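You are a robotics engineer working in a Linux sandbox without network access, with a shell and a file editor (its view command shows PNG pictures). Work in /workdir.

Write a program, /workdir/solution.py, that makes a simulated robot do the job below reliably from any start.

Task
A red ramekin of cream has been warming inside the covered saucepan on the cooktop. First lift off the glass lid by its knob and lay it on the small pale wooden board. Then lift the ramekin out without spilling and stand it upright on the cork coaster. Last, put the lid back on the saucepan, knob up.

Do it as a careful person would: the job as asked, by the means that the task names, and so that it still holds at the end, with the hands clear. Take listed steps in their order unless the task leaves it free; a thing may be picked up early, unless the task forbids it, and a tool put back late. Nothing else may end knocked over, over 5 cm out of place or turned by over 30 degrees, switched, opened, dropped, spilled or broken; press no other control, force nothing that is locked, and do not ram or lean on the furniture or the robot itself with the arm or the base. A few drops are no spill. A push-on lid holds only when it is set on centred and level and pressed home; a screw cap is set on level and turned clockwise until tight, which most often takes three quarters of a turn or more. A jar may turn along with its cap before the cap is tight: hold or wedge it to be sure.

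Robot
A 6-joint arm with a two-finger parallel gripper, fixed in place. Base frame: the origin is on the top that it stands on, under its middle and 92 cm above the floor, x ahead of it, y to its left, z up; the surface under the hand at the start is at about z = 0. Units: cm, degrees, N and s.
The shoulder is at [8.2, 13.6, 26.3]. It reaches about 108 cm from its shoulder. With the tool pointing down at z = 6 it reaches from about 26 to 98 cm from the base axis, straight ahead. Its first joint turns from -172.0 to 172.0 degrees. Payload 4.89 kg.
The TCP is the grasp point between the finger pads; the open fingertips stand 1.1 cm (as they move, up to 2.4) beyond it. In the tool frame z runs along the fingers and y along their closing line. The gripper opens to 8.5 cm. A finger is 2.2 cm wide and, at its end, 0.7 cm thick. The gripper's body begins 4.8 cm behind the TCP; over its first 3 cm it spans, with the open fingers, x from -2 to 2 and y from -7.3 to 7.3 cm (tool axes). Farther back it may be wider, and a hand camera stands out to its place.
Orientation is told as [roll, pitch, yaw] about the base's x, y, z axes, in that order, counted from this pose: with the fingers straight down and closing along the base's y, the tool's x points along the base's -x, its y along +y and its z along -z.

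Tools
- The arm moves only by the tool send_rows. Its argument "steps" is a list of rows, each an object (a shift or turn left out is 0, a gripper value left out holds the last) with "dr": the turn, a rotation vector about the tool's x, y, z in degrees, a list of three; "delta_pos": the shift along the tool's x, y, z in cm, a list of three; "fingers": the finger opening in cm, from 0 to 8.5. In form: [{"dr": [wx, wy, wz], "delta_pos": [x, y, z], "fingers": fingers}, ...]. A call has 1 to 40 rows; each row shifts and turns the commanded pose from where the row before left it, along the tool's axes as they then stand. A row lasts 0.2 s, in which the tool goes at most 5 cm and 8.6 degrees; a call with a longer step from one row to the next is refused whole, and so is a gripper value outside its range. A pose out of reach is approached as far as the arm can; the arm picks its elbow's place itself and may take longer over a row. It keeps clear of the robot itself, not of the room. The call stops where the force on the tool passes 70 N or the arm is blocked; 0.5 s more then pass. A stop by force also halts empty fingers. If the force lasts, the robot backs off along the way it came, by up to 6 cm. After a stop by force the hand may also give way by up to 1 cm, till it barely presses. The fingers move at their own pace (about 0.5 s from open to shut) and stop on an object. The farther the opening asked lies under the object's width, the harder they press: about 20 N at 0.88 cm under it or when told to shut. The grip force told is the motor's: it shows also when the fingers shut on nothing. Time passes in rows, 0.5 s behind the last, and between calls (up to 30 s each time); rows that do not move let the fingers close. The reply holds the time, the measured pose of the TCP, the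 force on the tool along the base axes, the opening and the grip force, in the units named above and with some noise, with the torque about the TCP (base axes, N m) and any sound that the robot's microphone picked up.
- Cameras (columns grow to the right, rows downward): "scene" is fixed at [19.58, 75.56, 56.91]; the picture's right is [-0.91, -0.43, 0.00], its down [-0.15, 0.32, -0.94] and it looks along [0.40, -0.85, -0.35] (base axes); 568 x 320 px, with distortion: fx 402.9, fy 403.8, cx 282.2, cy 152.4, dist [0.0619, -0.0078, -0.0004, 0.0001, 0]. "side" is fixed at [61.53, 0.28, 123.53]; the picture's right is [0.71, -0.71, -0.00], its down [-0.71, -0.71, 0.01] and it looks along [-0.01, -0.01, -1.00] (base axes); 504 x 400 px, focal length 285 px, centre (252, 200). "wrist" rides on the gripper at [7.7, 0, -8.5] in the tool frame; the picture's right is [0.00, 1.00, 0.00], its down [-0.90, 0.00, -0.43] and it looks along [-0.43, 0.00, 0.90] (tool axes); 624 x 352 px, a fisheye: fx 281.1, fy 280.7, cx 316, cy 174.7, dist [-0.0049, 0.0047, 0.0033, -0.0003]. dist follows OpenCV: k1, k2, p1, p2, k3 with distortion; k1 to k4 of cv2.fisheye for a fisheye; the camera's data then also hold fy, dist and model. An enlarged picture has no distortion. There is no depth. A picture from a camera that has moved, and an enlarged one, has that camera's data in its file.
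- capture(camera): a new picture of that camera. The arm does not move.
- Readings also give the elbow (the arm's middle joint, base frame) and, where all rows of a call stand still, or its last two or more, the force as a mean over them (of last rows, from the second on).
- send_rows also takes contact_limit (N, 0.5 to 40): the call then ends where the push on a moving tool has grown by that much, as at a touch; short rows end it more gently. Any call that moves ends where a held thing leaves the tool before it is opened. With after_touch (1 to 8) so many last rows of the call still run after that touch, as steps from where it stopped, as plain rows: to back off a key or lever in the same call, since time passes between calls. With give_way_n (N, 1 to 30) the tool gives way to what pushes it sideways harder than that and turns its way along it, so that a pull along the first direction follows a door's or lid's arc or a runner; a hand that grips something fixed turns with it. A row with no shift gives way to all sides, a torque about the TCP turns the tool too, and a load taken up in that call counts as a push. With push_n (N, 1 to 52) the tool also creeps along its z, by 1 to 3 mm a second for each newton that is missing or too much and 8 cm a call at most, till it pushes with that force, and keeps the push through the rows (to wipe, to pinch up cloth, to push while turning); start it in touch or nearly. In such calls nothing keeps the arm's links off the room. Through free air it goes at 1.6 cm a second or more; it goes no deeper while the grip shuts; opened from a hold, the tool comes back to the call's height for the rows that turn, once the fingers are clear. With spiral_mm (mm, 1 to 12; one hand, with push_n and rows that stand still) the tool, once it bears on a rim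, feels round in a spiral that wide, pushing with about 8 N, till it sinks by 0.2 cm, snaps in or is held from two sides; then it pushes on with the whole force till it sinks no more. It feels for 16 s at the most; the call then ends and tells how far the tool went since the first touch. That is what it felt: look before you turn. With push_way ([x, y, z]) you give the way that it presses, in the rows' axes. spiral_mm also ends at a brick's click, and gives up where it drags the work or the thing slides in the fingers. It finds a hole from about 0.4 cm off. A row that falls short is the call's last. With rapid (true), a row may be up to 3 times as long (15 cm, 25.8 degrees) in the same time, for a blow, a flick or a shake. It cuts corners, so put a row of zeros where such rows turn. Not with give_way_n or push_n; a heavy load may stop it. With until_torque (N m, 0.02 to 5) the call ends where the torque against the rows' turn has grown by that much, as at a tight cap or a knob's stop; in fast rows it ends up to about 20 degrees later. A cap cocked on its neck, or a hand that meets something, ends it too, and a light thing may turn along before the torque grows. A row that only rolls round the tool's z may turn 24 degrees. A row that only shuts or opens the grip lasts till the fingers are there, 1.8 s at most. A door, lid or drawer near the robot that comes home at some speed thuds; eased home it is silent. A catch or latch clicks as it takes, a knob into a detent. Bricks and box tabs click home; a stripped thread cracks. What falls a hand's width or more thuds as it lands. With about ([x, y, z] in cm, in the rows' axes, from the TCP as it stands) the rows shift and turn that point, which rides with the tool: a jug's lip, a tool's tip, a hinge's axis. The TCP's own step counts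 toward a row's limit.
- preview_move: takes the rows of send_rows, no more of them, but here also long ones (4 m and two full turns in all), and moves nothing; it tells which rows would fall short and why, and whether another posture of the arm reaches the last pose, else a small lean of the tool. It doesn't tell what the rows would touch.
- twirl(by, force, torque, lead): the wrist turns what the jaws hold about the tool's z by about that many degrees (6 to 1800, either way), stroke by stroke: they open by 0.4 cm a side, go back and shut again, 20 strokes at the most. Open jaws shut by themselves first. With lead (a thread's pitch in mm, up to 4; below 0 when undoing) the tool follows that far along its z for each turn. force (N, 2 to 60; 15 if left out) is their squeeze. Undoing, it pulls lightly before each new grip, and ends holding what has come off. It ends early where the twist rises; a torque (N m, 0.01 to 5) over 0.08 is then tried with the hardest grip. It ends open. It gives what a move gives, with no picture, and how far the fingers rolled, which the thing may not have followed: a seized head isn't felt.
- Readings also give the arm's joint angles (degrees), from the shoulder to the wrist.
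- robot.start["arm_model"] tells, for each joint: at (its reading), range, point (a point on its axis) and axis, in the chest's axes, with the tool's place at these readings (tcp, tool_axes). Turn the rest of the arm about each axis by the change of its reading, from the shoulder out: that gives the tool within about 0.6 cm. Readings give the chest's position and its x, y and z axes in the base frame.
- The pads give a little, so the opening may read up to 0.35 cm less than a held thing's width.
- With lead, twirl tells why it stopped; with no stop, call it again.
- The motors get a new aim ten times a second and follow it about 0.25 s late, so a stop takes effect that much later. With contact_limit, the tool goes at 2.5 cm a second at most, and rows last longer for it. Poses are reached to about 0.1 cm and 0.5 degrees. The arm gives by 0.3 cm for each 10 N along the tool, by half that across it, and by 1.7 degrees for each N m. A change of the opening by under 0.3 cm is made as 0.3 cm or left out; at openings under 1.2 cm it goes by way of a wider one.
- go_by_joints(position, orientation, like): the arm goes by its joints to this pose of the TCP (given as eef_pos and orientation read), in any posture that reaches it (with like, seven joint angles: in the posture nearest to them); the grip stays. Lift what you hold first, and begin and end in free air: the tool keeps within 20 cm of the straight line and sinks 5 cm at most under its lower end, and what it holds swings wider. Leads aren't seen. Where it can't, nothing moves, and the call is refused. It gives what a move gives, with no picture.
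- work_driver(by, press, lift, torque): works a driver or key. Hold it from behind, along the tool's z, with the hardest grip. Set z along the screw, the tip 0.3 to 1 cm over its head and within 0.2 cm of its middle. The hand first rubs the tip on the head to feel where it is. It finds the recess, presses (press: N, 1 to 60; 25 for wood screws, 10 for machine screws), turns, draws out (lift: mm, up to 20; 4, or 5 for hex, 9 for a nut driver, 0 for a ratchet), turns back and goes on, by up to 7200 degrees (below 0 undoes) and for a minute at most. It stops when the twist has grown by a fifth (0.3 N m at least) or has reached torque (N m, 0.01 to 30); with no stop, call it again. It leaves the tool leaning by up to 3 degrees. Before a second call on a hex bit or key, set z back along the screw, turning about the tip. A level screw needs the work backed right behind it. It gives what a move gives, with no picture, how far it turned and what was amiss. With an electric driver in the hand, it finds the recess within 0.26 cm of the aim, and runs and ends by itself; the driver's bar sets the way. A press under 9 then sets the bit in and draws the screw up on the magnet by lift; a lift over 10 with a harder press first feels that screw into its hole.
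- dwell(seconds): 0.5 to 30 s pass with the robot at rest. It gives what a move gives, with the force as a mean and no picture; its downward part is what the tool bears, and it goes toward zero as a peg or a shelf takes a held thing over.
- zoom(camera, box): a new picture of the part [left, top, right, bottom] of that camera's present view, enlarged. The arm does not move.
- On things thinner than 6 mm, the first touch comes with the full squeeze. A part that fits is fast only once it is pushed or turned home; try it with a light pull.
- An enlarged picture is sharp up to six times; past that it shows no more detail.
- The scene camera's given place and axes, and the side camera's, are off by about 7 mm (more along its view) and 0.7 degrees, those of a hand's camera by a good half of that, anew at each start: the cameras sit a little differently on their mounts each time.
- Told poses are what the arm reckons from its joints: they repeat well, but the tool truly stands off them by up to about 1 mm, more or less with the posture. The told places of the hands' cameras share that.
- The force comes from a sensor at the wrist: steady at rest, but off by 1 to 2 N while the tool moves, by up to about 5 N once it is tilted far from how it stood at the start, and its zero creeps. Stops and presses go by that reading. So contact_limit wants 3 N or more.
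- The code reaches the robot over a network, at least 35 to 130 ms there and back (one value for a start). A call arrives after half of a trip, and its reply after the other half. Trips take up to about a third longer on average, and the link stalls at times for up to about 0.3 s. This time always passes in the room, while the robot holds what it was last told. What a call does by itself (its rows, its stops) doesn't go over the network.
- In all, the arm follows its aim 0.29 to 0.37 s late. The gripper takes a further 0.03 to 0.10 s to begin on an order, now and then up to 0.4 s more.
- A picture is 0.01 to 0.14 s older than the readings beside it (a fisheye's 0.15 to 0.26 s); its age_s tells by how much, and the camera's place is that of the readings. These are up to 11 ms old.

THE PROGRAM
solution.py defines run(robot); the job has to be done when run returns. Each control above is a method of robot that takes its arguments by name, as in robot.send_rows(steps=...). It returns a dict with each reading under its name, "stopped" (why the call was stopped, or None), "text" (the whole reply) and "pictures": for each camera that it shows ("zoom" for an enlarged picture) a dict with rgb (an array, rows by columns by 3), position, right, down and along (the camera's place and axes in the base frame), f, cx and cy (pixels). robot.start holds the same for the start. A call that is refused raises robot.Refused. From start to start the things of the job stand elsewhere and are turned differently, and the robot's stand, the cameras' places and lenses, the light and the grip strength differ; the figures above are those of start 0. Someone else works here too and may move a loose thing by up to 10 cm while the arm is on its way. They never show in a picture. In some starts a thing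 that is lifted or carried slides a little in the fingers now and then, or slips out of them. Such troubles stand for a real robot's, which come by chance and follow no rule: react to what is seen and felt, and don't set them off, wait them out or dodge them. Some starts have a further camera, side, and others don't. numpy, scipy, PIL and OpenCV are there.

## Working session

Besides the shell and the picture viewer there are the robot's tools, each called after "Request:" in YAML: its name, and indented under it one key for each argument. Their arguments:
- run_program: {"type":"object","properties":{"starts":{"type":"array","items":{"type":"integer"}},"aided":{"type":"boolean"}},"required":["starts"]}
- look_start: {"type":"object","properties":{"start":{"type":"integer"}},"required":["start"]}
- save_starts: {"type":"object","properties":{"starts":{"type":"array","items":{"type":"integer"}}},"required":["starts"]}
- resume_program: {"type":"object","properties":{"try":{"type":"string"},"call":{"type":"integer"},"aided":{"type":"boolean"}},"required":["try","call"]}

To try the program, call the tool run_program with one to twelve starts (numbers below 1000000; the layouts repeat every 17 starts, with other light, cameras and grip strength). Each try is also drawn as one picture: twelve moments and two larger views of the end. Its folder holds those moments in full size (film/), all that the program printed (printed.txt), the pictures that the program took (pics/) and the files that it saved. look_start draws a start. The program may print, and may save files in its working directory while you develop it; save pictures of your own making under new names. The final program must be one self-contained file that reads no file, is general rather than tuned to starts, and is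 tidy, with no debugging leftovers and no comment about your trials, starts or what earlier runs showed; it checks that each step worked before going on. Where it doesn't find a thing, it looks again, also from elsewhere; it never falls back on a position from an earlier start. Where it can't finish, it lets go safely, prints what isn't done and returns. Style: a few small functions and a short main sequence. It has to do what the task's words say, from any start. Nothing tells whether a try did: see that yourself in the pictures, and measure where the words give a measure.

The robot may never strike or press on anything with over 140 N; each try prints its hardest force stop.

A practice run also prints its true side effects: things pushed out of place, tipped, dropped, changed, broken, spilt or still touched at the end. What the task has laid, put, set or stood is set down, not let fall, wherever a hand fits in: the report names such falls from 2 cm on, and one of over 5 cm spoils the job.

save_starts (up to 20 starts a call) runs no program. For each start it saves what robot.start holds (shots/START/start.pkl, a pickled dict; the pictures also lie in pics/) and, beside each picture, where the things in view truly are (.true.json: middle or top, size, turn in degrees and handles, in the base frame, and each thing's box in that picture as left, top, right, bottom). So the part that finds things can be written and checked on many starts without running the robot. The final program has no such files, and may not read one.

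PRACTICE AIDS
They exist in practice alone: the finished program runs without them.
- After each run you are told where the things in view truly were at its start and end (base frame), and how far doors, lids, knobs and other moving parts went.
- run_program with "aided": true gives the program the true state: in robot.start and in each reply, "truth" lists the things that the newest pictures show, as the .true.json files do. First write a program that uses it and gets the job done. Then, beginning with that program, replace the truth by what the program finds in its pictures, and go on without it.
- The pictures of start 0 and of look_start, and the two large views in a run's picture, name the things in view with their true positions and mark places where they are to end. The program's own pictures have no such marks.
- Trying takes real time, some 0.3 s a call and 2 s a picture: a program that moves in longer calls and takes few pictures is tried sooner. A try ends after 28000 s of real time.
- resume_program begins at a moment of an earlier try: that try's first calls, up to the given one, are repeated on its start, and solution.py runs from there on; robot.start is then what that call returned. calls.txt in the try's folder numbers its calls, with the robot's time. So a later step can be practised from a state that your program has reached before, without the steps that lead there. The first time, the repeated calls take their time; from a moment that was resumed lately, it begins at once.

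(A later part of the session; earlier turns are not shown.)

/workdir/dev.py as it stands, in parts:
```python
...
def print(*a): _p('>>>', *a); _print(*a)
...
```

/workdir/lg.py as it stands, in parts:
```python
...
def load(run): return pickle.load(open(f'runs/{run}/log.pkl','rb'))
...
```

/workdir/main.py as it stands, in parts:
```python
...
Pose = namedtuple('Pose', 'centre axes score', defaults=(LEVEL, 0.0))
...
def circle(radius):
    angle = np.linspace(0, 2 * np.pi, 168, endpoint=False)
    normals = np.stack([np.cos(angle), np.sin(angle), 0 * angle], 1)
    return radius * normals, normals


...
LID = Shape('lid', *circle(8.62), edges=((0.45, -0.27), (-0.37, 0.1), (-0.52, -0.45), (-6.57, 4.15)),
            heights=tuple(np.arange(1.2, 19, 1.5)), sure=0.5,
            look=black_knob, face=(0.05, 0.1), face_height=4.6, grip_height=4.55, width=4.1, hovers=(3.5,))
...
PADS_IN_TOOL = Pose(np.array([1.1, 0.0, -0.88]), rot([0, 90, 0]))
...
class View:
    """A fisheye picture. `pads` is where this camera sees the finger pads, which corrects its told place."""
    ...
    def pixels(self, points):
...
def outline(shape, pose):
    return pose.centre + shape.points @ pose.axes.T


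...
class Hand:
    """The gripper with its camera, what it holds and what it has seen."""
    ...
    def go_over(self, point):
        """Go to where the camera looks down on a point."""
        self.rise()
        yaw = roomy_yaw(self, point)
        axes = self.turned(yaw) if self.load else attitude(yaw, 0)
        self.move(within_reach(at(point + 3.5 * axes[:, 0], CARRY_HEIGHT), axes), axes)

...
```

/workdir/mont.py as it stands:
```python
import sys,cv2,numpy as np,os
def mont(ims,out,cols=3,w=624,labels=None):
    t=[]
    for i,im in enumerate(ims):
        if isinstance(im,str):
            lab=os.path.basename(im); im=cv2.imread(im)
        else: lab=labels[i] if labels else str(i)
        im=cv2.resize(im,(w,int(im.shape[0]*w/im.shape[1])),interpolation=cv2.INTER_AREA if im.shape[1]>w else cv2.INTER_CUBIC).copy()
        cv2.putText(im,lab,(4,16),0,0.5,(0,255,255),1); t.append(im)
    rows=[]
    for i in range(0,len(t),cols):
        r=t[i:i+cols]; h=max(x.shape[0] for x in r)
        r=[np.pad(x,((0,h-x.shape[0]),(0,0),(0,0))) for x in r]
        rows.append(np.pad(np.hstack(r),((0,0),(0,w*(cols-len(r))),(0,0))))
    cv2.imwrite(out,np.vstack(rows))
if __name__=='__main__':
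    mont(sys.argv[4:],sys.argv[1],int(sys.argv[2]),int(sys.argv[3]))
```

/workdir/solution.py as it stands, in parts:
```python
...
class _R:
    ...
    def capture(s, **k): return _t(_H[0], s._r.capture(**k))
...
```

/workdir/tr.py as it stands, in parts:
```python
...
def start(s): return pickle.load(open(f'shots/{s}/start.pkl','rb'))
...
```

Request:
run_program:
  starts: [0,6,14,15,16,17,20,24]
  aided: true

```text
start 0: the program ran to its end; ended at 178 s after 88 calls; force stops 0; side effects: none; picture: runs/007_start0/film.png
truly, at the start (base frame, cm): saucepan lid middle [91.0, 20.8, 17.7], turned -45.0 degrees; wooden trivet middle [51.3, -10.7, 1.5], turned -168.0 degrees; ramekin middle [91.0, 20.8, 8.8], turned -45.0 degrees; cork coaster middle [33.8, -26.9, 0.4], turned 179.0 degrees; saucepan middle [96.9, 14.9, 11.1], turned -45.0 degrees; microwave door middle [70.9, -11.4, 13.7], turned to 0.0 degrees (shut 0.0, open 95.0); microwave time dial middle [53.7, -25.6, 14.0], turned to 0.0 degrees (shut 0.0, open 240.0)
truly, at the end (base frame, cm): saucepan lid middle [91.0, 20.8, 17.7], turned -46.0 degrees; wooden trivet middle [51.3, -10.7, 1.5], turned -168.0 degrees; ramekin middle [33.5, -26.8, 2.9], turned -102.0 degrees; cork coaster middle [33.8, -26.9, 0.4], turned 179.0 degrees; saucepan middle [96.9, 14.9, 11.1], turned -45.0 degrees; right cooktop dial middle [73.7, 25.3, 5.5], turned to 0.0 degrees (shut 0.0, open 150.0); cooktop middle [98.8, 28.5, 3.1], turned -135.0 degrees; left cooktop dial middle [94.2, 45.8, 5.5], turned to 0.0 degrees (shut 0.0, open 150.0); microwave door middle [70.9, -11.4, 13.7], turned to 0.0 degrees (shut 0.0, open 95.0)
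truly, parts that move: microwave door turns from 0 (shut) to 95 (open) degrees: 0 at the start, 0 to 0 on the way, 0 at the end; microwave time dial turns from 0 (shut) to 240 (open) degrees: 0 at the start, 0 to 0 on the way, 0 at the end; microwave stop button slides from 0 (shut) to 3 (open) mm: -0 at the start, -0 to -0 on the way, -0 at the end; microwave start button slides from 0 (shut) to 3 (open) mm: -0 at the start, -0 to -0 on the way, -0 at the end; air fryer temperature dial turns from 0 (shut) to 180 (open) degrees: 0 at the start, 0 to 0 on the way, 0 at the end; air fryer time dial turns from 0 (shut) to 180 (open) degrees: 0 at the start, 0 to 0 on the way, 0 at the end; air fryer basket slides from 0 (shut) to 190 (open) mm: 0 at the start, 0 to 0 on the way, 0 at the end; right cooktop dial turns from 0 (shut) to 150 (open) degrees: 0 at the start, 0 to 0 on the way, 0 at the end
Done: lay the lid on the board.
Done: stand the ramekin on the coaster.
Done: put the lid back on the saucepan.

start 6: the program ran to its end; ended at 199 s after 111 calls; force stops 0; side effects: none; picture: runs/007_start6/film.png
truly, at the start (base frame, cm): saucepan lid middle [98.1, 13.7, 17.7], turned -45.0 degrees; wooden trivet middle [72.4, -3.5, 1.5], turned -122.0 degrees; ramekin middle [98.0, 13.7, 8.8], turned -45.0 degrees; cork coaster middle [33.4, -21.1, 0.4], turned 123.0 degrees; saucepan middle [103.9, 7.8, 11.1], turned -45.0 degrees; air fryer temperature dial middle [58.7, -52.5, 27.9], turned to 0.0 degrees (shut 0.0, open 180.0); air fryer time dial middle [52.6, -58.6, 27.9], turned to 0.0 degrees (shut 0.0, open 180.0); air fryer middle [56.6, -56.5, 14.9], turned -135.0 degrees; microwave time dial middle [60.8, -32.6, 14.0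], turned to 0.0 degrees (shut 0.0, open 240.0); air fryer basket middle [51.9, -51.8, 6.7], slid to 0.0 (shut 0.0, open 19.0); microwave start button middle [59.8, -35.0, 6.0], slid to -0.0 (shut 0.0, open 0.3); cereal bowl middle [82.2, -51.2, 45.8], turned -124.0 degrees; microwave stop button middle [63.2, -31.6, 6.0], slid to -0.0 (shut 0.0, open 0.3); wine glass middle [45.6, -70.3, 13.1], turned -45.0 degrees; wine glass middle [38.6, -74.6, 13.1], turned -45.0 degrees; microwave middle [85.5, -33.1, 13.0], turned -135.0 degrees
truly, at the end (base frame, cm): saucepan lid middle [97.9, 13.7, 17.7], turned -44.0 degrees; wooden trivet middle [72.4, -3.5, 1.5], turned -122.0 degrees; ramekin middle [33.0, -20.8, 2.9], turned -115.0 degrees; cork coaster middle [33.4, -21.1, 0.4], turned 123.0 degrees; saucepan middle [103.8, 8.0, 11.1], turned -44.0 degrees; right cooktop dial middle [80.8, 18.3, 5.5], turned to 0.0 degrees (shut 0.0, open 150.0); cooktop middle [105.9, 21.4, 3.1], turned -135.0 degrees; microwave door middle [77.9, -18.5, 13.7], turned to 0.0 degrees (shut 0.0, open 95.0); left cooktop dial middle [101.3, 38.8, 5.5], turned to 0.0 degrees (shut 0.0, open 150.0)
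truly, parts that move: air fryer temperature dial turns from 0 (shut) to 180 (open) degrees: 0 at the start, 0 to 0 on the way, 0 at the end; air fryer time dial turns from 0 (shut) to 180 (open) degrees: 0 at the start, 0 to 0 on the way, 0 at the end; microwave time dial turns from 0 (shut) to 240 (open) degrees: 0 at the start, 0 to 0 on the way, 0 at the end; air fryer basket slides from 0 (shut) to 190 (open) mm: 0 at the start, 0 to 0 on the way, 0 at the end; microwave start button slides from 0 (shut) to 3 (open) mm: -0 at the start, -0 to -0 on the way, -0 at the end; microwave stop button slides from 0 (shut) to 3 (open) mm: -0 at the start, -0 to -0 on the way, -0 at the end; microwave door turns from 0 (shut) to 95 (open) degrees: 0 at the start, 0 to 0 on the way, 0 at the end; right cooktop dial turns from 0 (shut) to 150 (open) degrees: 0 at the start, 0 to 0 on the way, 0 at the end
Done: lay the lid on the board.
Done: stand the ramekin on the coaster.
Setback: the lid does not rest well on the saucepan.
Done: put the lid back on the saucepan.

start 14: the program ran to its end; ended at 167 s after 88 calls; force stops 0; side effects: none; picture: runs/007_start14/film.png
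truly, at the start (base frame, cm): saucepan lid middle [91.0, 20.8, 17.7], turned -45.0 degrees; wooden trivet middle [60.5, 0.7, 1.5], turned 125.0 degrees; ramekin middle [91.0, 20.8, 8.8], turned -45.0 degrees; cork coaster middle [52.1, -17.7, 0.4], turned -60.0 degrees; saucepan middle [96.9, 14.9, 11.1], turned -45.0 degrees; microwave time dial middle [53.7, -25.6, 14.0], turned to 0.0 degrees (shut 0.0, open 240.0); microwave door middle [70.9, -11.4, 13.7], turned to 0.0 degrees (shut 0.0, open 95.0); microwave stop button middle [56.1, -24.5, 6.0], slid to -0.0 (shut 0.0, open 0.3); microwave start button middle [52.7, -27.9, 6.0], slid to -0.0 (shut 0.0, open 0.3); air fryer temperature dial middle [51.6, -45.5, 27.9], turned to 0.0 degrees (shut 0.0, open 180.0); air fryer time dial middle [45.5, -51.6, 27.9], turned to 0.0 degrees (shut 0.0, open 180.0); microwave middle [78.4, -26.1, 13.0], turned -135.0 degrees; air fryer basket middle [44.8, -44.7, 6.7], slid to 0.0 (shut 0.0, open 19.0); air fryer middle [49.5, -49.5, 14.9], turned -135.0 degrees
truly, at the end (base frame, cm): saucepan lid middle [90.9, 20.7, 17.7], turned -48.0 degrees; wooden trivet middle [60.5, 0.7, 1.5], turned 125.0 degrees; ramekin middle [52.1, -17.8, 2.9], turned -93.0 degrees; cork coaster middle [52.0, -17.7, 0.4], turned -60.0 degrees; saucepan middle [96.9, 14.9, 11.1], turned -45.0 degrees; right cooktop dial middle [73.7, 25.3, 5.5], turned to 0.0 degrees (shut 0.0, open 150.0); cooktop middle [98.8, 28.5, 3.1], turned -135.0 degrees; left cooktop dial middle [94.2, 45.8, 5.5], turned to 0.0 degrees (shut 0.0, open 150.0); microwave door middle [70.9, -11.4, 13.7], turned to 0.0 degrees (shut 0.0, open 95.0)
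truly, parts that move: microwave time dial turns from 0 (shut) to 240 (open) degrees: 0 at the start, 0 to 0 on the way, 0 at the end; microwave door turns from 0 (shut) to 95 (open) degrees: 0 at the start, 0 to 0 on the way, 0 at the end; microwave stop button slides from 0 (shut) to 3 (open) mm: -0 at the start, -0 to -0 on the way, -0 at the end; microwave start button slides from 0 (shut) to 3 (open) mm: -0 at the start, -0 to -0 on the way, -0 at the end; air fryer temperature dial turns from 0 (shut) to 180 (open) degrees: 0 at the start, 0 to 0 on the way, 0 at the end; air fryer time dial turns from 0 (shut) to 180 (open) degrees: 0 at the start, 0 to 0 on the way, 0 at the end; air fryer basket slides from 0 (shut) to 190 (open) mm: 0 at the start, 0 to 0 on the way, 0 at the end; right cooktop dial turns from 0 (shut) to 150 (open) degrees: 0 at the start, 0 to 0 on the way, 0 at the end
Done: lay the lid on the board.
Done: stand the ramekin on the coaster.
Done: put the lid back on the saucepan.

start 15: the program ran to its end; ended at 180 s after 88 calls; force stops 0; side effects: none; picture: runs/007_start15/film.png
truly, at the start (base frame, cm): saucepan lid middle [91.0, 27.8, 17.7], turned -45.0 degrees; wooden trivet middle [57.3, 13.9, 1.5], turned -15.0 degrees; ramekin middle [91.0, 27.8, 8.8], turned -45.0 degrees; cork coaster middle [41.8, -22.0, 0.4], turned -134.0 degrees; saucepan middle [96.9, 21.9, 11.1], turned -45.0 degrees; right cooktop dial middle [73.7, 32.4, 5.5], turned to 0.0 degrees (shut 0.0, open 150.0)
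truly, at the end (base frame, cm): saucepan lid middle [90.9, 27.7, 17.8], turned -45.0 degrees; wooden trivet middle [57.3, 13.9, 1.5], turned -15.0 degrees; ramekin middle [41.2, -21.3, 2.9], turned -125.0 degrees; cork coaster middle [41.8, -22.0, 0.4], turned -134.0 degrees; saucepan middle [96.9, 21.9, 11.1], turned -45.0 degrees; right cooktop dial middle [73.7, 32.4, 5.5], turned to 0.0 degrees (shut 0.0, open 150.0); cooktop middle [98.8, 35.5, 3.1], turned -135.0 degrees; microwave door middle [70.9, -4.3, 13.7], turned to 0.0 degrees (shut 0.0, open 95.0); left cooktop dial middle [94.2, 52.9, 5.5], turned to 0.0 degrees (shut 0.0, open 150.0)
truly, parts that move: right cooktop dial turns from 0 (shut) to 150 (open) degrees: 0 at the start, 0 to 0 on the way, 0 at the end; microwave time dial turns from 0 (shut) to 240 (open) degrees: 0 at the start, 0 to 0 on the way, 0 at the end; microwave stop button slides from 0 (shut) to 3 (open) mm: -0 at the start, -0 to -0 on the way, -0 at the end; air fryer temperature dial turns from 0 (shut) to 180 (open) degrees: 0 at the start, 0 to 0 on the way, 0 at the end; microwave door turns from 0 (shut) to 95 (open) degrees: 0 at the start, 0 to 0 on the way, 0 at the end; microwave start button slides from 0 (shut) to 3 (open) mm: -0 at the start, -0 to -0 on the way, -0 at the end; air fryer time dial turns from 0 (shut) to 180 (open) degrees: 0 at the start, 0 to 0 on the way, 0 at the end; air fryer basket slides from 0 (shut) to 190 (open) mm: 0 at the start, 0 to 0 on the way, 0 at the end
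Done: lay the lid on the board.
Done: stand the ramekin on the coaster.
Done: put the lid back on the saucepan.

start 16: the program ran to its end; ended at 164 s after 88 calls; force stops 0; side effects: none; picture: runs/007_start16/film.png
truly, at the start (base frame, cm): saucepan lid middle [91.0, 20.8, 17.7], turned -45.0 degrees; wooden trivet middle [59.0, 8.9, 1.5], turned -133.0 degrees; ramekin middle [91.0, 20.8, 8.8], turned -45.0 degrees; cork coaster middle [51.9, -14.0, 0.4], turned 40.0 degrees; saucepan middle [96.9, 14.9, 11.1], turned -45.0 degrees; microwave door middle [70.9, -11.4, 13.7], turned to 0.0 degrees (shut 0.0, open 95.0); microwave time dial middle [53.7, -25.6, 14.0], turned to 0.0 degrees (shut 0.0, open 240.0)
truly, at the end (base frame, cm): saucepan lid middle [90.9, 20.9, 17.7], turned -45.0 degrees; wooden trivet middle [59.0, 8.9, 1.5], turned -133.0 degrees; ramekin middle [51.8, -14.0, 2.9], turned -81.0 degrees; cork coaster middle [51.9, -14.0, 0.4], turned 40.0 degrees; saucepan middle [96.9, 14.9, 11.1], turned -45.0 degrees; right cooktop dial middle [73.7, 25.3, 5.5], turned to 0.0 degrees (shut 0.0, open 150.0); cooktop middle [98.8, 28.5, 3.1], turned -135.0 degrees; left cooktop dial middle [94.2, 45.8, 5.5], turned to 0.0 degrees (shut 0.0, open 150.0); microwave door middle [70.9, -11.4, 13.7], turned to 0.0 degrees (shut 0.0, open 95.0)
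truly, parts that move: microwave door turns from 0 (shut) to 95 (open) degrees: 0 at the start, 0 to 0 on the way, 0 at the end; microwave time dial turns from 0 (shut) to 240 (open) degrees: 0 at the start, 0 to 0 on the way, 0 at the end; microwave stop button slides from 0 (shut) to 3 (open) mm: -0 at the start, -0 to -0 on the way, -0 at the end; microwave start button slides from 0 (shut) to 3 (open) mm: -0 at the start, -0 to -0 on the way, -0 at the end; air fryer temperature dial turns from 0 (shut) to 180 (open) degrees: 0 at the start, 0 to 0 on the way, 0 at the end; air fryer time dial turns from 0 (shut) to 180 (open) degrees: 0 at the start, 0 to 0 on the way, 0 at the end; air fryer basket slides from 0 (shut) to 190 (open) mm: 0 at the start, 0 to 0 on the way, 0 at the end; right cooktop dial turns from 0 (shut) to 150 (open) degrees: 0 at the start, 0 to 0 on the way, 0 at the end
Done: lay the lid on the board.
Done: stand the ramekin on the coaster.
Done: put the lid back on the saucepan.

start 17: the program ran to its end; ended at 30 s after 12 calls; force stops 1, the hardest at 70 N; side effects: uppers door3 is still touched; picture: runs/007_start17/film.png
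truly, at the start (base frame, cm): saucepan lid middle [91.0, 20.8, 17.7], turned -45.0 degrees; wooden trivet middle [51.3, -10.7, 1.5], turned -168.0 degrees; ramekin middle [91.0, 20.8, 8.8], turned -45.0 degrees; cork coaster middle [33.8, -26.9, 0.4], turned 179.0 degrees; saucepan middle [96.9, 14.9, 11.1], turned -45.0 degrees; microwave time dial middle [53.7, -25.6, 14.0], turned to 0.0 degrees (shut 0.0, open 240.0); microwave door middle [70.9, -11.4, 13.7], turned to 0.0 degrees (shut 0.0, open 95.0); microwave stop button middle [56.1, -24.5, 6.0], slid to -0.0 (shut 0.0, open 0.3); microwave start button middle [52.7, -27.9, 6.0], slid to -0.0 (shut 0.0, open 0.3); air fryer temperature dial middle [51.6, -45.5, 27.9], turned to 0.0 degrees (shut 0.0, open 180.0)
truly, at the end (base frame, cm): saucepan lid middle [91.0, 20.8, 17.7], turned -45.0 degrees; wooden trivet middle [51.3, -10.7, 1.5], turned -168.0 degrees; ramekin middle [91.0, 20.8, 8.8], turned -45.0 degrees; cork coaster middle [33.8, -26.9, 0.4], turned 179.0 degrees; saucepan middle [96.9, 14.9, 11.1], turned -45.0 degrees; air fryer temperature dial middle [51.6, -45.5, 27.9], turned to 0.0 degrees (shut 0.0, open 180.0); air fryer time dial middle [45.5, -51.6, 27.9], turned to 0.0 degrees (shut 0.0, open 180.0); microwave time dial middle [53.7, -25.6, 14.0], turned to 0.0 degrees (shut 0.0, open 240.0); air fryer middle [49.5, -49.5, 14.9], turned -135.0 degrees; microwave middle [78.4, -26.1, 13.0], turned -135.0 degrees; air fryer basket middle [44.8, -44.7, 6.7], slid to 0.0 (shut 0.0, open 19.0); microwave door middle [70.9, -11.4, 13.7], turned to 0.0 degrees (shut 0.0, open 95.0); wine glass middle [38.6, -63.3, 13.1], turned -45.0 degrees; under cabinet light switch middle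 [86.3, -55.1, 14.0], turned to 9.0 degrees (shut -9.0, open 9.0); wine glass middle [45.6, -71.8, 13.1], turned -45.0 degrees; air fryer plug middle [70.5, -70.4, 10.0], turned -135.0 degrees
truly, parts that move: microwave time dial turns from 0 (shut) to 240 (open) degrees: 0 at the start, 0 to 0 on the way, 0 at the end; microwave door turns from 0 (shut) to 95 (open) degrees: 0 at the start, 0 to 0 on the way, 0 at the end; microwave stop button slides from 0 (shut) to 3 (open) mm: -0 at the start, -0 to -0 on the way, -0 at the end; microwave start button slides from 0 (shut) to 3 (open) mm: -0 at the start, -0 to -0 on the way, -0 at the end; air fryer temperature dial turns from 0 (shut) to 180 (open) degrees: 0 at the start, 0 to 0 on the way, 0 at the end; air fryer time dial turns from 0 (shut) to 180 (open) degrees: 0 at the start, 0 to 0 on the way, 0 at the end; air fryer basket slides from 0 (shut) to 190 (open) mm: 0 at the start, 0 to 0 on the way, 0 at the end; right cooktop dial turns from 0 (shut) to 150 (open) degrees: 0 at the start, 0 to 0 on the way, 0 at the end
Stopped: the arm was stopped in row 15: the force on the tool passed its limit at 70 N (the readings are from after the stop); the commanded pose is now the measured one. Not done: lay the lid on the board; stand the ramekin on the coaster; put the lid back on the saucepan.

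start 20: the program ran to its end; ended at 181 s after 98 calls; force stops 0; side effects: none; picture: runs/007_start20/film.png
truly, at the start (base frame, cm): saucepan lid middle [87.4, 24.3, 17.7], turned -45.0 degrees; wooden trivet middle [59.8, 5.5, 1.5], turned 118.0 degrees; ramekin middle [87.4, 24.3, 8.8], turned -45.0 degrees; cork coaster middle [36.2, -16.7, 0.4], turned 170.0 degrees; saucepan middle [93.3, 18.4, 11.1], turned -45.0 degrees; microwave door middle [67.3, -7.9, 13.7], turned to 0.0 degrees (shut 0.0, open 95.0); microwave time dial middle [50.2, -22.0, 14.0], turned to 0.0 degrees (shut 0.0, open 240.0); microwave stop button middle [52.6, -21.0, 6.0], slid to -0.0 (shut 0.0, open 0.3); microwave middle [74.9, -22.5, 13.0], turned -135.0 degrees; right cooktop dial middle [70.2, 28.9, 5.5], turned to 0.0 degrees (shut 0.0, open 150.0); microwave start button middle [49.2, -24.4, 6.0], slid to -0.0 (shut 0.0, open 0.3)
truly, at the end (base frame, cm): saucepan lid middle [87.4, 24.3, 17.7], turned -45.0 degrees; wooden trivet middle [59.8, 5.5, 1.5], turned 118.0 degrees; ramekin middle [36.2, -16.5, 2.9], turned -80.0 degrees; cork coaster middle [36.2, -16.7, 0.4], turned 170.0 degrees; saucepan middle [93.3, 18.4, 11.1], turned -45.0 degrees; right cooktop dial middle [70.2, 28.9, 5.5], turned to 0.0 degrees (shut 0.0, open 150.0); cooktop middle [95.3, 32.0, 3.1], turned -135.0 degrees; left cooktop dial middle [90.6, 49.4, 5.5], turned to 0.0 degrees (shut 0.0, open 150.0); microwave door middle [67.3, -7.9, 13.7], turned to 0.0 degrees (shut 0.0, open 95.0)
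truly, parts that move: microwave door turns from 0 (shut) to 95 (open) degrees: 0 at the start, 0 to 0 on the way, 0 at the end; microwave time dial turns from 0 (shut) to 240 (open) degrees: 0 at the start, 0 to 0 on the way, 0 at the end; microwave stop button slides from 0 (shut) to 3 (open) mm: -0 at the start, -0 to -0 on the way, -0 at the end; right cooktop dial turns from 0 (shut) to 150 (open) degrees: 0 at the start, 0 to 0 on the way, 0 at the end; microwave start button slides from 0 (shut) to 3 (open) mm: -0 at the start, -0 to -0 on the way, -0 at the end; air fryer temperature dial turns from 0 (shut) to 180 (open) degrees: 0 at the start, 0 to 0 on the way, 0 at the end; air fryer time dial turns from 0 (shut) to 180 (open) degrees: 0 at the start, 0 to 0 on the way, 0 at the end; air fryer basket slides from 0 (shut) to 190 (open) mm: 0 at the start, 0 to 0 on the way, 0 at the end
Done: lay the lid on the board.
Setback: the ramekin slipped out of the fingers.
Done: stand the ramekin on the coaster.
Done: put the lid back on the saucepan.

start 24: the program ran to its end; ended at 29 s after 12 calls; force stops 1, the hardest at 80 N; side effects: none; picture: runs/007_start24/film.png
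truly, at the start (base frame, cm): saucepan lid middle [91.0, 20.8, 17.7], turned -45.0 degrees; wooden trivet middle [59.1, 8.8, 1.5], turned -137.0 degrees; ramekin middle [91.0, 20.8, 8.8], turned -45.0 degrees; cork coaster middle [41.2, -14.0, 0.4], turned 115.0 degrees; saucepan middle [96.9, 14.9, 11.1], turned -45.0 degrees; microwave door middle [70.9, -11.4, 13.7], turned to 0.0 degrees (shut 0.0, open 95.0); microwave time dial middle [53.7, -25.6, 14.0], turned to 0.0 degrees (shut 0.0, open 240.0); microwave stop button middle [56.1, -24.5, 6.0], slid to -0.0 (shut 0.0, open 0.3); microwave start button middle [52.7, -27.9, 6.0], slid to -0.0 (shut 0.0, open 0.3); air fryer temperature dial middle [51.6, -45.5, 27.9], turned to 0.0 degrees (shut 0.0, open 180.0); microwave middle [78.4, -26.1, 13.0], turned -135.0 degrees
truly, at the end (base frame, cm): saucepan lid middle [91.0, 20.8, 17.7], turned -45.0 degrees; wooden trivet middle [59.1, 8.8, 1.5], turned -137.0 degrees; ramekin middle [91.0, 20.8, 8.8], turned -45.0 degrees; cork coaster middle [41.2, -14.0, 0.4], turned 115.0 degrees; saucepan middle [96.9, 14.9, 11.1], turned -45.0 degrees; air fryer temperature dial middle [51.6, -45.5, 27.9], turned to 0.0 degrees (shut 0.0, open 180.0); air fryer time dial middle [45.5, -51.6, 27.9], turned to 0.0 degrees (shut 0.0, open 180.0); drinking glass middle [58.5, -54.9, 47.9], turned -145.0 degrees; air fryer middle [49.5, -49.5, 14.9], turned -135.0 degrees; microwave time dial middle [53.7, -25.6, 14.0], turned to 0.0 degrees (shut 0.0, open 240.0); drinking glass middle [51.7, -61.7, 47.9], turned -128.0 degrees; microwave middle [78.4, -26.1, 13.0], turned -135.0 degrees; drinking glass middle [64.8, -61.2, 47.9], turned -132.0 degrees; microwave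 start button middle [52.7, -27.9, 6.0], slid to -0.0 (shut 0.0, open 0.3); microwave stop button middle [56.1, -24.5, 6.0], slid to -0.0 (shut 0.0, open 0.3); air fryer basket middle [44.8, -44.7, 6.7], slid to 0.0 (shut 0.0, open 19.0)
truly, parts that move: microwave door turns from 0 (shut) to 95 (open) degrees: 0 at the start, 0 to 0 on the way, 0 at the end; microwave time dial turns from 0 (shut) to 240 (open) degrees: 0 at the start, 0 to 0 on the way, 0 at the end; microwave stop button slides from 0 (shut) to 3 (open) mm: -0 at the start, -0 to -0 on the way, -0 at the end; microwave start button slides from 0 (shut) to 3 (open) mm: -0 at the start, -0 to -0 on the way, -0 at the end; air fryer temperature dial turns from 0 (shut) to 180 (open) degrees: 0 at the start, 0 to 0 on the way, 0 at the end; air fryer time dial turns from 0 (shut) to 180 (open) degrees: 0 at the start, 0 to 0 on the way, 0 at the end; air fryer basket slides from 0 (shut) to 190 (open) mm: 0 at the start, 0 to 0 on the way, 0 at the end; right cooktop dial turns from 0 (shut) to 150 (open) degrees: 0 at the start, 0 to 0 on the way, 0 at the end
Stopped: the arm was stopped in row 19: the force on the tool passed its limit at 80 N (the readings are from after the stop); the commanded pose is now the measured one. Not done: lay the lid on the board; stand the ramekin on the coaster; put the lid back on the saucepan.
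```

```bash
cd /workdir && cut -c1-200 runs/007_start17/dbg.txt; echo; cut -c1-200 runs/007_start24/dbg.txt; for s in 0 6 14 15 16 20; do echo == $s; grep "reach 50\|reach 35" runs/007_start$s/dbg.txt; done
```

```text
grip 8.5 8.52 0.2 [-0.1, -0.1, 0.2]
mv t2 [46.6 -7.4 35. ] ori [0.2, 0.1, -10.3] err [-0.04 -0.07 -0.01] F [0.2, 0.5, 0.6] T  w 8.52 elb 115.1  
  fit  finger pads reach 2.5 z 35 score 0.95 [45.31 -7.55 35.72] tilt [-10.6 -56.3]   0.5s
  fit  coaster reach 50 z 35 score 0.70 [ 33.62 -27.2    0.8 ] tilt [0. 0.]  ERR [-0.18 -0.3   0.  ] 0 0.1s
  fit  board reach 50 z 35 score 0.76 [ 51.05 -10.83   2.3 ] tilt [0. 0.]  ERR [-0.25 -0.13  0.  ] 0 0.3s
  fit  lid reach 50 z 35 score 0.42 [56.65 28.38 17.19] tilt [7.2 3.4]  ERR [-34.35   7.58   1.19] 0 3.7s
mv t10 [ 31.1 -24.7  35. ] ori [-0.2, 0.0, -44.5] err [0.05 0.05 0.03] F [0.6, -0.1, 0.5] T  w 8.52 elb 121.6  
  fit  coaster reach 13 z 35 score 0.66 [ 33.65 -26.96   0.8 ] tilt [0. 0.]  ERR [-0.15 -0.06  0.  ] 0 0.1s
mv t14 [ 47.6 -10.   35. ] ori [-0.1, 0.0, -13.7] err [ 0.02 -0.    0.09] F [0.4, 0.0, -0.4] T  w 8.52 elb 113.2  
  fit  board reach 13 z 35 score 0.78 [ 51.08 -10.81   2.3 ] tilt [0. 0.]  ERR [-0.22 -0.11  0.  ] 0 0.2s
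mv t19 [53.6 26.7 35. ] ori [0.1, -0.3, 29.3] err [-0.14  0.04  0.07] F [0.6, 0.1, 0.4] T  w 8.52 elb 97.6  
  fit  lid reach 13 z 35 score 0.16 [61.99 35.68 11.91] tilt [ 2.8 -2. ]  ERR [-29.01  14.88  -4.09] 0 0.7s
mv t24 [46.6 -7.4 35. ] ori [0.0, 0.0, -10.1] err [ 0.04 -0.03  0.11] F [0.2, 0.3, -0.6] T  w 8.52 elb 115.0  
  fit  lid reach 35 z 35 score 0.41 [ 58.83 -37.83  13.18] tilt [-3.4  0.4]  ERR [-32.17 -58.63  -2.82] 0 2.3s
mv t30 [ 55.9 -39.8  35. ] ori [-0.1, -0.1, 29.1] err [-1.26  3.97  0.09] F [-1.1, 1.8, 1.4] T  w 8.52 elb 87.7 stopped in row 15: the force on the tool passed its limit at 
>>> Stopped: the arm was stopped in row 15: the force on the tool passed its limit at 70 N (the readings are from after the stop); the commanded pose is now the measured one. Not done: lay the lid on 

grip 8.5 8.52 0.0 [-0.2, 0.1, 0.0]
mv t3 [46.6 -7.4 35. ] ori [0.2, 0.1, -10.3] err [0.   0.02 0.  ] F [0.3, 0.2, 0.2] T  w 8.52 elb 115.2  
  fit  finger pads reach 2.5 z 35 score 0.96 [45.35 -7.04 35.94] tilt [-10.3 -56.4]   0.6s
  fit  coaster reach 50 z 35 score 0.65 [ 40.84 -14.09   0.8 ] tilt [0. 0.]  ERR [-0.36 -0.09  0.  ] 0 0.2s
  fit  board reach 50 z 35 score 0.82 [58.48  8.58  2.3 ] tilt [0. 0.]  ERR [-0.62 -0.22  0.  ] 0 0.5s
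  fit  lid reach 50 z 35 score 0.44 [56.15 28.78 17.4 ] tilt [ 1.9 -2.9]  ERR [-34.85   7.98   1.4 ] 0 3.9s
mv t10 [ 37.6 -12.8  35. ] ori [-0.1, -0.3, -22.0] err [ 0.02  0.02 -0.05] F [0.1, 0.3, -0.1] T  w 8.52 elb 123.0  
  fit  coaster reach 13 z 35 score 0.68 [ 40.85 -14.02   0.8 ] tilt [0. 0.]  ERR [-0.35 -0.02  0.  ] 0 0.1s
mv t14 [55.  8. 35.] ori [-0.1, 0.3, 9.0] err [-0.02 -0.01 -0.08] F [-0.3, -0.6, -0.1] T  w 8.52 elb 104.3  
  fit  board reach 13 z 35 score 0.81 [58.77  8.7   2.3 ] tilt [0. 0.]  ERR [-0.33 -0.1   0.  ] 0 0.2s
mv t17 [53.  27.3 35. ] ori [0.1, -0.1, 25.1] err [-0.06 -0.05  0.08] F [0.4, -0.4, 0.3] T  w 8.52 elb 97.8  
  fit  lid reach 13 z 35 score 0.20 [69.25 23.36 12.99] tilt [ 4.2 -2.8]  ERR [-21.75   2.56  -3.01] 0 0.6s
mv t22 [46.6 -7.4 35. ] ori [0.2, 0.0, -10.3] err [-0.02 -0.01  0.  ] F [-0.3, 0.8, 0.0] T  w 8.52 elb 115.2  
  fit  lid reach 35 z 35 score 0.40 [ 60.47 -42.19  10.45] tilt [-0.1  1. ]  ERR [-30.53 -62.99  -5.55] 0 2.3s
mv t29 [ 57.7 -40.   35. ] ori [-5.8, -5.5, -34.1] err [-1.23  2.99 -0.3 ] F [-0.8, 0.7, -1.4] T  w 8.52 elb 89.9 stopped in row 19: the force on the tool passed its limit at 
>>> Stopped: the arm was stopped in row 19: the force on the tool passed its limit at 80 N (the readings are from after the stop); the commanded pose is now the measured one. Not done: lay the lid on 
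== 0
  fit  coaster reach 50 z 35 score 0.68 [ 33.61 -26.88   0.8 ] tilt [0. 0.]  ERR [-0.19  0.02  0.  ] 0 0.2s
  fit  board reach 50 z 35 score 0.77 [ 50.9  -10.48   2.3 ] tilt [0. 0.]  ERR [-0.4   0.22  0.  ] 0 0.5s
  fit  lid reach 50 z 35 score 0.43 [55.83 29.28 17.54] tilt [ 3.9 -1.8]  ERR [-35.17   8.48   1.54] 0 4.5s
  fit  lid reach 35 z 35 score 0.41 [ 58.62 -37.49  13.24] tilt [-3.3 -0.7]  ERR [-32.38 -58.29  -2.76] 0 2.4s
  fit  lid reach 35 z 38 score 0.90 [91.3  21.13 15.51] tilt [ 0.6 -0.9]  ERR [ 0.3   0.33 -0.49] 0 2.2s
== 6
  fit  coaster reach 50 z 35 score 0.76 [ 32.9  -21.27   0.8 ] tilt [0. 0.]  ERR [-0.5  -0.17  0.  ] 0 0.2s
  fit  board reach 50 z 35 score 0.78 [71.38 -3.7   2.3 ] tilt [0. 0.]  ERR [-1.02 -0.2   0.  ] 0 0.6s
  fit  lid reach 50 z 35 score 0.41 [64.54 -6.98 14.39] tilt [ 1.1 -0.4]  ERR [-33.56 -20.68  -1.61] 0 4.2s
  fit  lid reach 35 z 35 score 0.36 [69.18 -4.39  9.15] tilt [5.7 1.8]  ERR [-28.92 -18.09  -6.85] 0 2.2s
  fit  lid reach 35 z 35 score 0.78 [98.68 13.42 15.29] tilt [ 0.4 -0.8]  ERR [ 0.58 -0.28 -0.71] 0 2.3s
== 14
  fit  coaster reach 50 z 35 score 0.56 [ 51.54 -17.53   0.8 ] tilt [0. 0.]  ERR [-0.56  0.17  0.  ] 0 0.2s
  fit  board reach 50 z 35 score 0.82 [60.08  0.6   2.3 ] tilt [0. 0.]  ERR [-0.42 -0.1   0.  ] 0 0.5s
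  fit  lid reach 50 z 35 score 0.45 [55.96 29.15 17.42] tilt [ 3.  -1.9]  ERR [-35.04   8.35   1.42] 0 4.0s
  fit  lid reach 35 z 35 score 0.41 [ 58.16 -36.39  14.81] tilt [-1.6  4.7]  ERR [-32.84 -57.19  -1.19] 0 2.3s
  fit  lid reach 35 z 35 score 0.86 [91.25 20.94 15.82] tilt [ 0.4 -0.9]  ERR [ 0.25  0.14 -0.18] 0 2.4s
== 15
  fit  coaster reach 50 z 35 score 0.65 [ 41.39 -22.23   0.8 ] tilt [0. 0.]  ERR [-0.41 -0.23  0.  ] 0 0.2s
  fit  board reach 50 z 35 score 0.78 [57.   13.77  2.3 ] tilt [0. 0.]  ERR [-0.3  -0.13  0.  ] 0 0.5s
  fit  lid reach 50 z 35 score 0.50 [56.71 30.65 17.39] tilt [ 1.7 -4.4]  ERR [-34.29   2.85   1.39] 0 4.2s
  fit  lid reach 35 z 35 score 0.37 [72.13 -5.76 16.57] tilt [-1.3  0.5]  ERR [-18.87 -33.56   0.57] 0 2.4s
  fit  lid reach 35 z 35 score 0.67 [91.28 28.11 15.8 ] tilt [ 1.2 -0.3]  ERR [ 0.28  0.31 -0.2 ] 0 2.6s
== 16
  fit  coaster reach 50 z 35 score 0.35 [ 51.5  -14.23   0.8 ] tilt [0. 0.]  ERR [-0.4  -0.23  0.  ] 0 0.2s
  fit  board reach 50 z 35 score 0.80 [58.51  8.64  2.3 ] tilt [0. 0.]  ERR [-0.49 -0.26  0.  ] 0 0.5s
  fit  lid reach 50 z 35 score 0.44 [56.02 29.27 17.49] tilt [ 1.9 -2.7]  ERR [-34.98   8.47   1.49] 0 3.8s
  fit  lid reach 35 z 35 score 0.39 [ 60.01 -40.55  11.76] tilt [0.  2.3]  ERR [-30.99 -61.35  -4.24] 0 2.4s
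  fit  lid reach 35 z 39 score 0.65 [91.49 20.98 15.69] tilt [ 0.6 -0.7]  ERR [ 0.49  0.18 -0.31] 0 2.4s
== 20
  fit  coaster reach 50 z 35 score 0.67 [ 35.88 -16.4    0.8 ] tilt [0. 0.]  ERR [-0.32  0.3   0.  ] 0 0.2s
  fit  board reach 50 z 35 score 0.80 [59.44  5.83  2.3 ] tilt [0. 0.]  ERR [-0.36  0.33  0.  ] 0 0.5s
  fit  lid reach 50 z 35 score 0.47 [55.45 30.7  17.36] tilt [ 1.7 -4.9]  ERR [-31.95   6.4    1.36] 0 4.4s
  fit  lid reach 35 z 35 score 0.53 [85.08 22.68 18.03] tilt [-2.6 -1.4]  ERR [-2.32 -1.62  2.03] 0 2.4s
```

View /workdir/runs/007_start17/film.png

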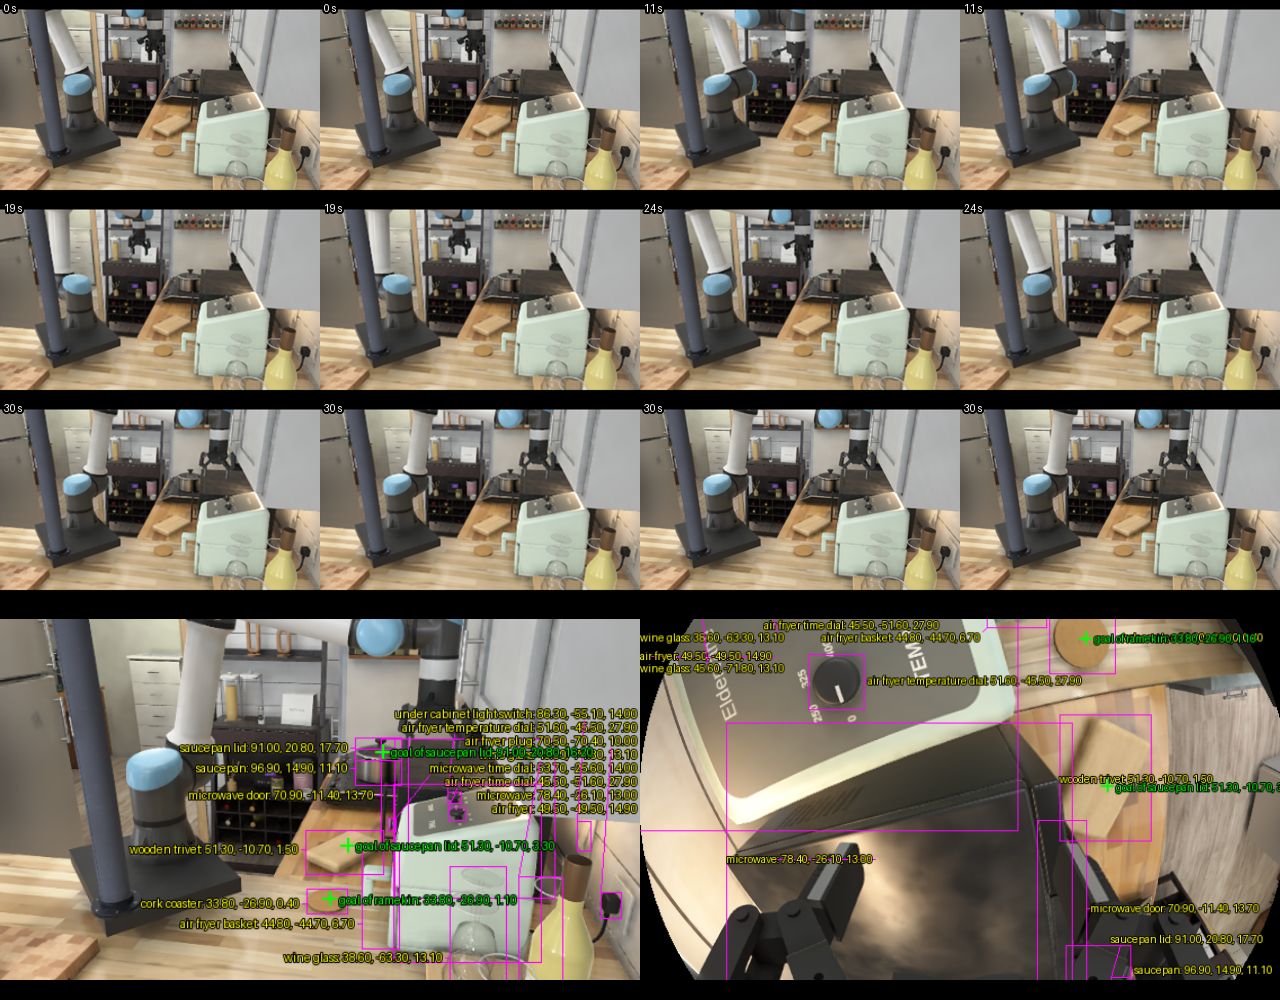

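```bash
cd /workdir && cat > t26.py <<'EOF'
from main import *
import pickle,glob
from mont import mont
ims=[]
for r,pts in (('007_start17',[(56.65,28.38,17.19),(58.83,-37.83,13.18)]),('007_start6',[(64.54,-6.98,14.39),(69.18,-4.39,9.15)]),('007_start15',[(56.71,30.65,17.39),(72.13,-5.76,16.57)]),('007_start20',[(55.45,30.7,17.36),(85.08,22.68,18.03)])):
    e=pickle.load(open('runs/%s/log.pkl'%r,'rb'))[0]
    v=View(e[1],e[2],e[3],PADS_IN_TOOL); im=e[1]['rgb'][:,:,::-1].copy()
    for p in pts:
        for q in v.pixels(outline(LID,Pose(np.array(p))))[::3]: cv2.circle(im,tuple(q.round().astype(int)),1,(0,255,0),-1)
    ims.append(im)
    g=e[1]['rgb'].max(-1); yy,xx=np.mgrid[:g.shape[0],:g.shape[1]]; R=np.hypot(xx-e[1]['cx'],yy-e[1]['cy'])
    print(r,e[1]['f'],e[1]['cx'],e[1]['cy'],[(k,int(np.median(g[(R>k)&(R<k+4)]))) for k in range(300,345,4)])
cv2.imwrite('v.png',np.vstack([np.hstack(ims[:2]),np.hstack(ims[2:])]))
EOF
python t26.py
```

```text
007_start17 281.1 316.0 174.7 [(300, 162), (304, 166), (308, 174), (312, 177), (316, 35), (320, 0), (324, 1), (328, 1), (332, 1), (336, 1), (340, 0), (344, 0)]
007_start6 281.1 316.0 174.7 [(300, 145), (304, 145), (308, 153), (312, 159), (316, 2), (320, 0), (324, 0), (328, 0), (332, 0), (336, 0), (340, 0), (344, 0)]
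007_start15 281.1 316.0 174.7 [(300, 168), (304, 168), (308, 175), (312, 182), (316, 45), (320, 0), (324, 0), (328, 0), (332, 0), (336, 0), (340, 0), (344, 0)]
007_start20 281.1 316.0 174.7 [(300, 167), (304, 163), (308, 168), (312, 180), (316, 12), (320, 0), (324, 0), (328, 0), (332, 0), (336, 0), (340, 0), (344, 0)]
```

View /workdir/v.png

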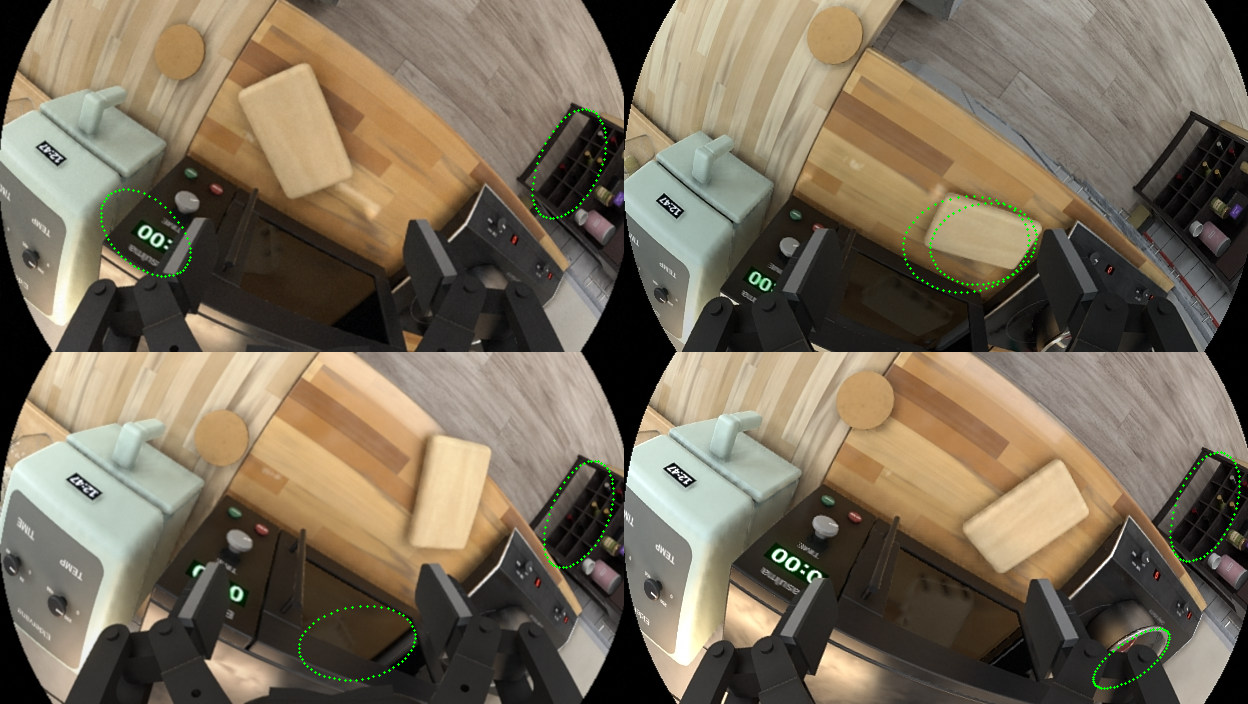

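```bash
cd /workdir && python - <<'EOF'
import json,glob,numpy as np
for s in range(17):
    T={}
    for f in glob.glob('shots/%d/pics/*.true.json'%s):
        d=json.load(open(f))
        for t in (d if isinstance(d,list) else d.get('things',d.get('truth',[]))): T[t['name']]=t
    o=[]
    for n in ('cork coaster','wooden trivet','saucepan lid'):
        if n in T:
            c=T[n]['centre']; o.append('%s (%5.1f %5.1f) u %4.1f v %4.1f'%(n[:6],c[0],c[1],(c[0]-c[1])/2**.5,(c[0]+c[1])/2**.5))
    print(s,' | '.join(o))
EOF
cat > dev2.py <<'EOF'


import pickle as _pk
def run(robot):
    hand = Hand(robot); L = []; T = {t['name']: t for t in robot.start['truth']}
    for lookout in [(56, -2, 0), (38, -20, 0), (78, 20, 0), (50, 20, 0), (70, 38, 0)]:
        hand.go_over(np.array(lookout)); r = robot.capture(camera='wrist')
        T.update({t['name']: t for t in r['truth']})
        L.append((lookout, r['pictures']['wrist'], hand.tcp, hand.axes, T))
    _pk.dump(L, open('log.pkl', 'wb'))
EOF
cat main.py dev2.py > solution.py
```

```text
0 cork c ( 33.8 -26.9) u 42.9 v  4.9 | wooden ( 51.3 -10.7) u 43.8 v 28.7 | saucep ( 91.0  20.8) u 49.6 v 79.1
1 cork c ( 46.3  -3.4) u 35.1 v 30.3 | wooden ( 64.4  -4.0) u 48.4 v 42.7 | saucep ( 91.0  20.8) u 49.6 v 79.1
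2 cork c ( 36.2 -21.2) u 40.6 v 10.6 | wooden ( 61.2   0.0) u 43.3 v 43.3 | saucep ( 91.0  20.8) u 49.6 v 79.1
3 cork c ( 36.2 -16.7) u 37.4 v 13.8 | wooden ( 59.8   5.5) u 38.4 v 46.2 | saucep ( 87.5  24.3) u 44.7 v 79.1
4 cork c ( 40.9  -7.6) u 34.3 v 23.5 | wooden ( 65.3   2.9) u 44.1 v 48.2 | saucep ( 91.0  20.8) u 49.6 v 79.1
5 cork c ( 41.7  -7.1) u 34.5 v 24.5 | wooden ( 65.1   2.1) u 44.5 v 47.5 | saucep ( 87.4  24.3) u 44.6 v 79.0
6 cork c ( 33.4 -21.1) u 38.5 v  8.7 | wooden ( 72.4  -3.5) u 53.7 v 48.7 | saucep ( 98.1  13.7) u 59.7 v 79.1
7 cork c ( 41.2 -14.0) u 39.0 v 19.2 | wooden ( 59.1   8.8) u 35.6 v 48.0 | saucep ( 91.0  20.8) u 49.6 v 79.1
8 cork c ( 34.8 -14.3) u 34.7 v 14.5 | wooden ( 64.6   1.6) u 44.5 v 46.8 | saucep ( 91.0  20.7) u 49.7 v 79.0
9 cork c ( 43.0 -21.2) u 45.4 v 15.4 | wooden ( 55.3  -2.4) u 40.8 v 37.4 | saucep ( 91.0  20.7) u 49.7 v 79.0
10 cork c ( 47.2 -12.7) u 42.4 v 24.4 | wooden ( 65.0  -4.2) u 48.9 v 43.0 | saucep ( 98.1  13.7) u 59.7 v 79.1
11 cork c ( 53.4 -13.3) u 47.2 v 28.4 | wooden ( 57.6   2.9) u 38.7 v 42.8 | saucep ( 91.0  20.8) u 49.6 v 79.1
12 cork c ( 45.2  -5.6) u 35.9 v 28.0 | wooden ( 62.2   2.4) u 42.3 v 45.7 | saucep ( 91.0  20.8) u 49.6 v 79.1
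13 cork c ( 50.1 -19.7) u 49.4 v 21.5 | wooden ( 58.5   2.1) u 39.9 v 42.9 | saucep ( 91.0  20.7) u 49.7 v 79.0
14 cork c ( 52.1 -17.7) u 49.4 v 24.3 | wooden ( 60.5   0.7) u 42.3 v 43.3 | saucep ( 91.0  20.8) u 49.6 v 79.1
15 cork c ( 41.8 -22.0) u 45.1 v 14.0 | wooden ( 57.3  13.9) u 30.7 v 50.3 | saucep ( 91.0  27.8) u 44.7 v 84.0
16 cork c ( 51.9 -14.0) u 46.6 v 26.8 | wooden ( 59.0   8.9) u 35.4 v 48.0 | saucep ( 91.0  20.8) u 49.6 v 79.1
```

```bash
cd /workdir && sed -i 's/\[(56, -2, 0), (38, -20, 0), (78, 20, 0), (50, 20, 0), (70, 38, 0)\]/[(50, -8, 0), (36, -20, 0), (64, 6, 0), (78, 20, 0), (76, 36, 0), (48, 14, 0)]/' dev2.py && cat main.py dev2.py > solution.py && tail -8 solution.py
```

```text
import pickle as _pk
def run(robot):
    hand = Hand(robot); L = []; T = {t['name']: t for t in robot.start['truth']}
    for lookout in [(50, -8, 0), (36, -20, 0), (64, 6, 0), (78, 20, 0), (76, 36, 0), (48, 14, 0)]:
        hand.go_over(np.array(lookout)); r = robot.capture(camera='wrist')
        T.update({t['name']: t for t in r['truth']})
        L.append((lookout, r['pictures']['wrist'], hand.tcp, hand.axes, T))
    _pk.dump(L, open('log.pkl', 'wb'))
```

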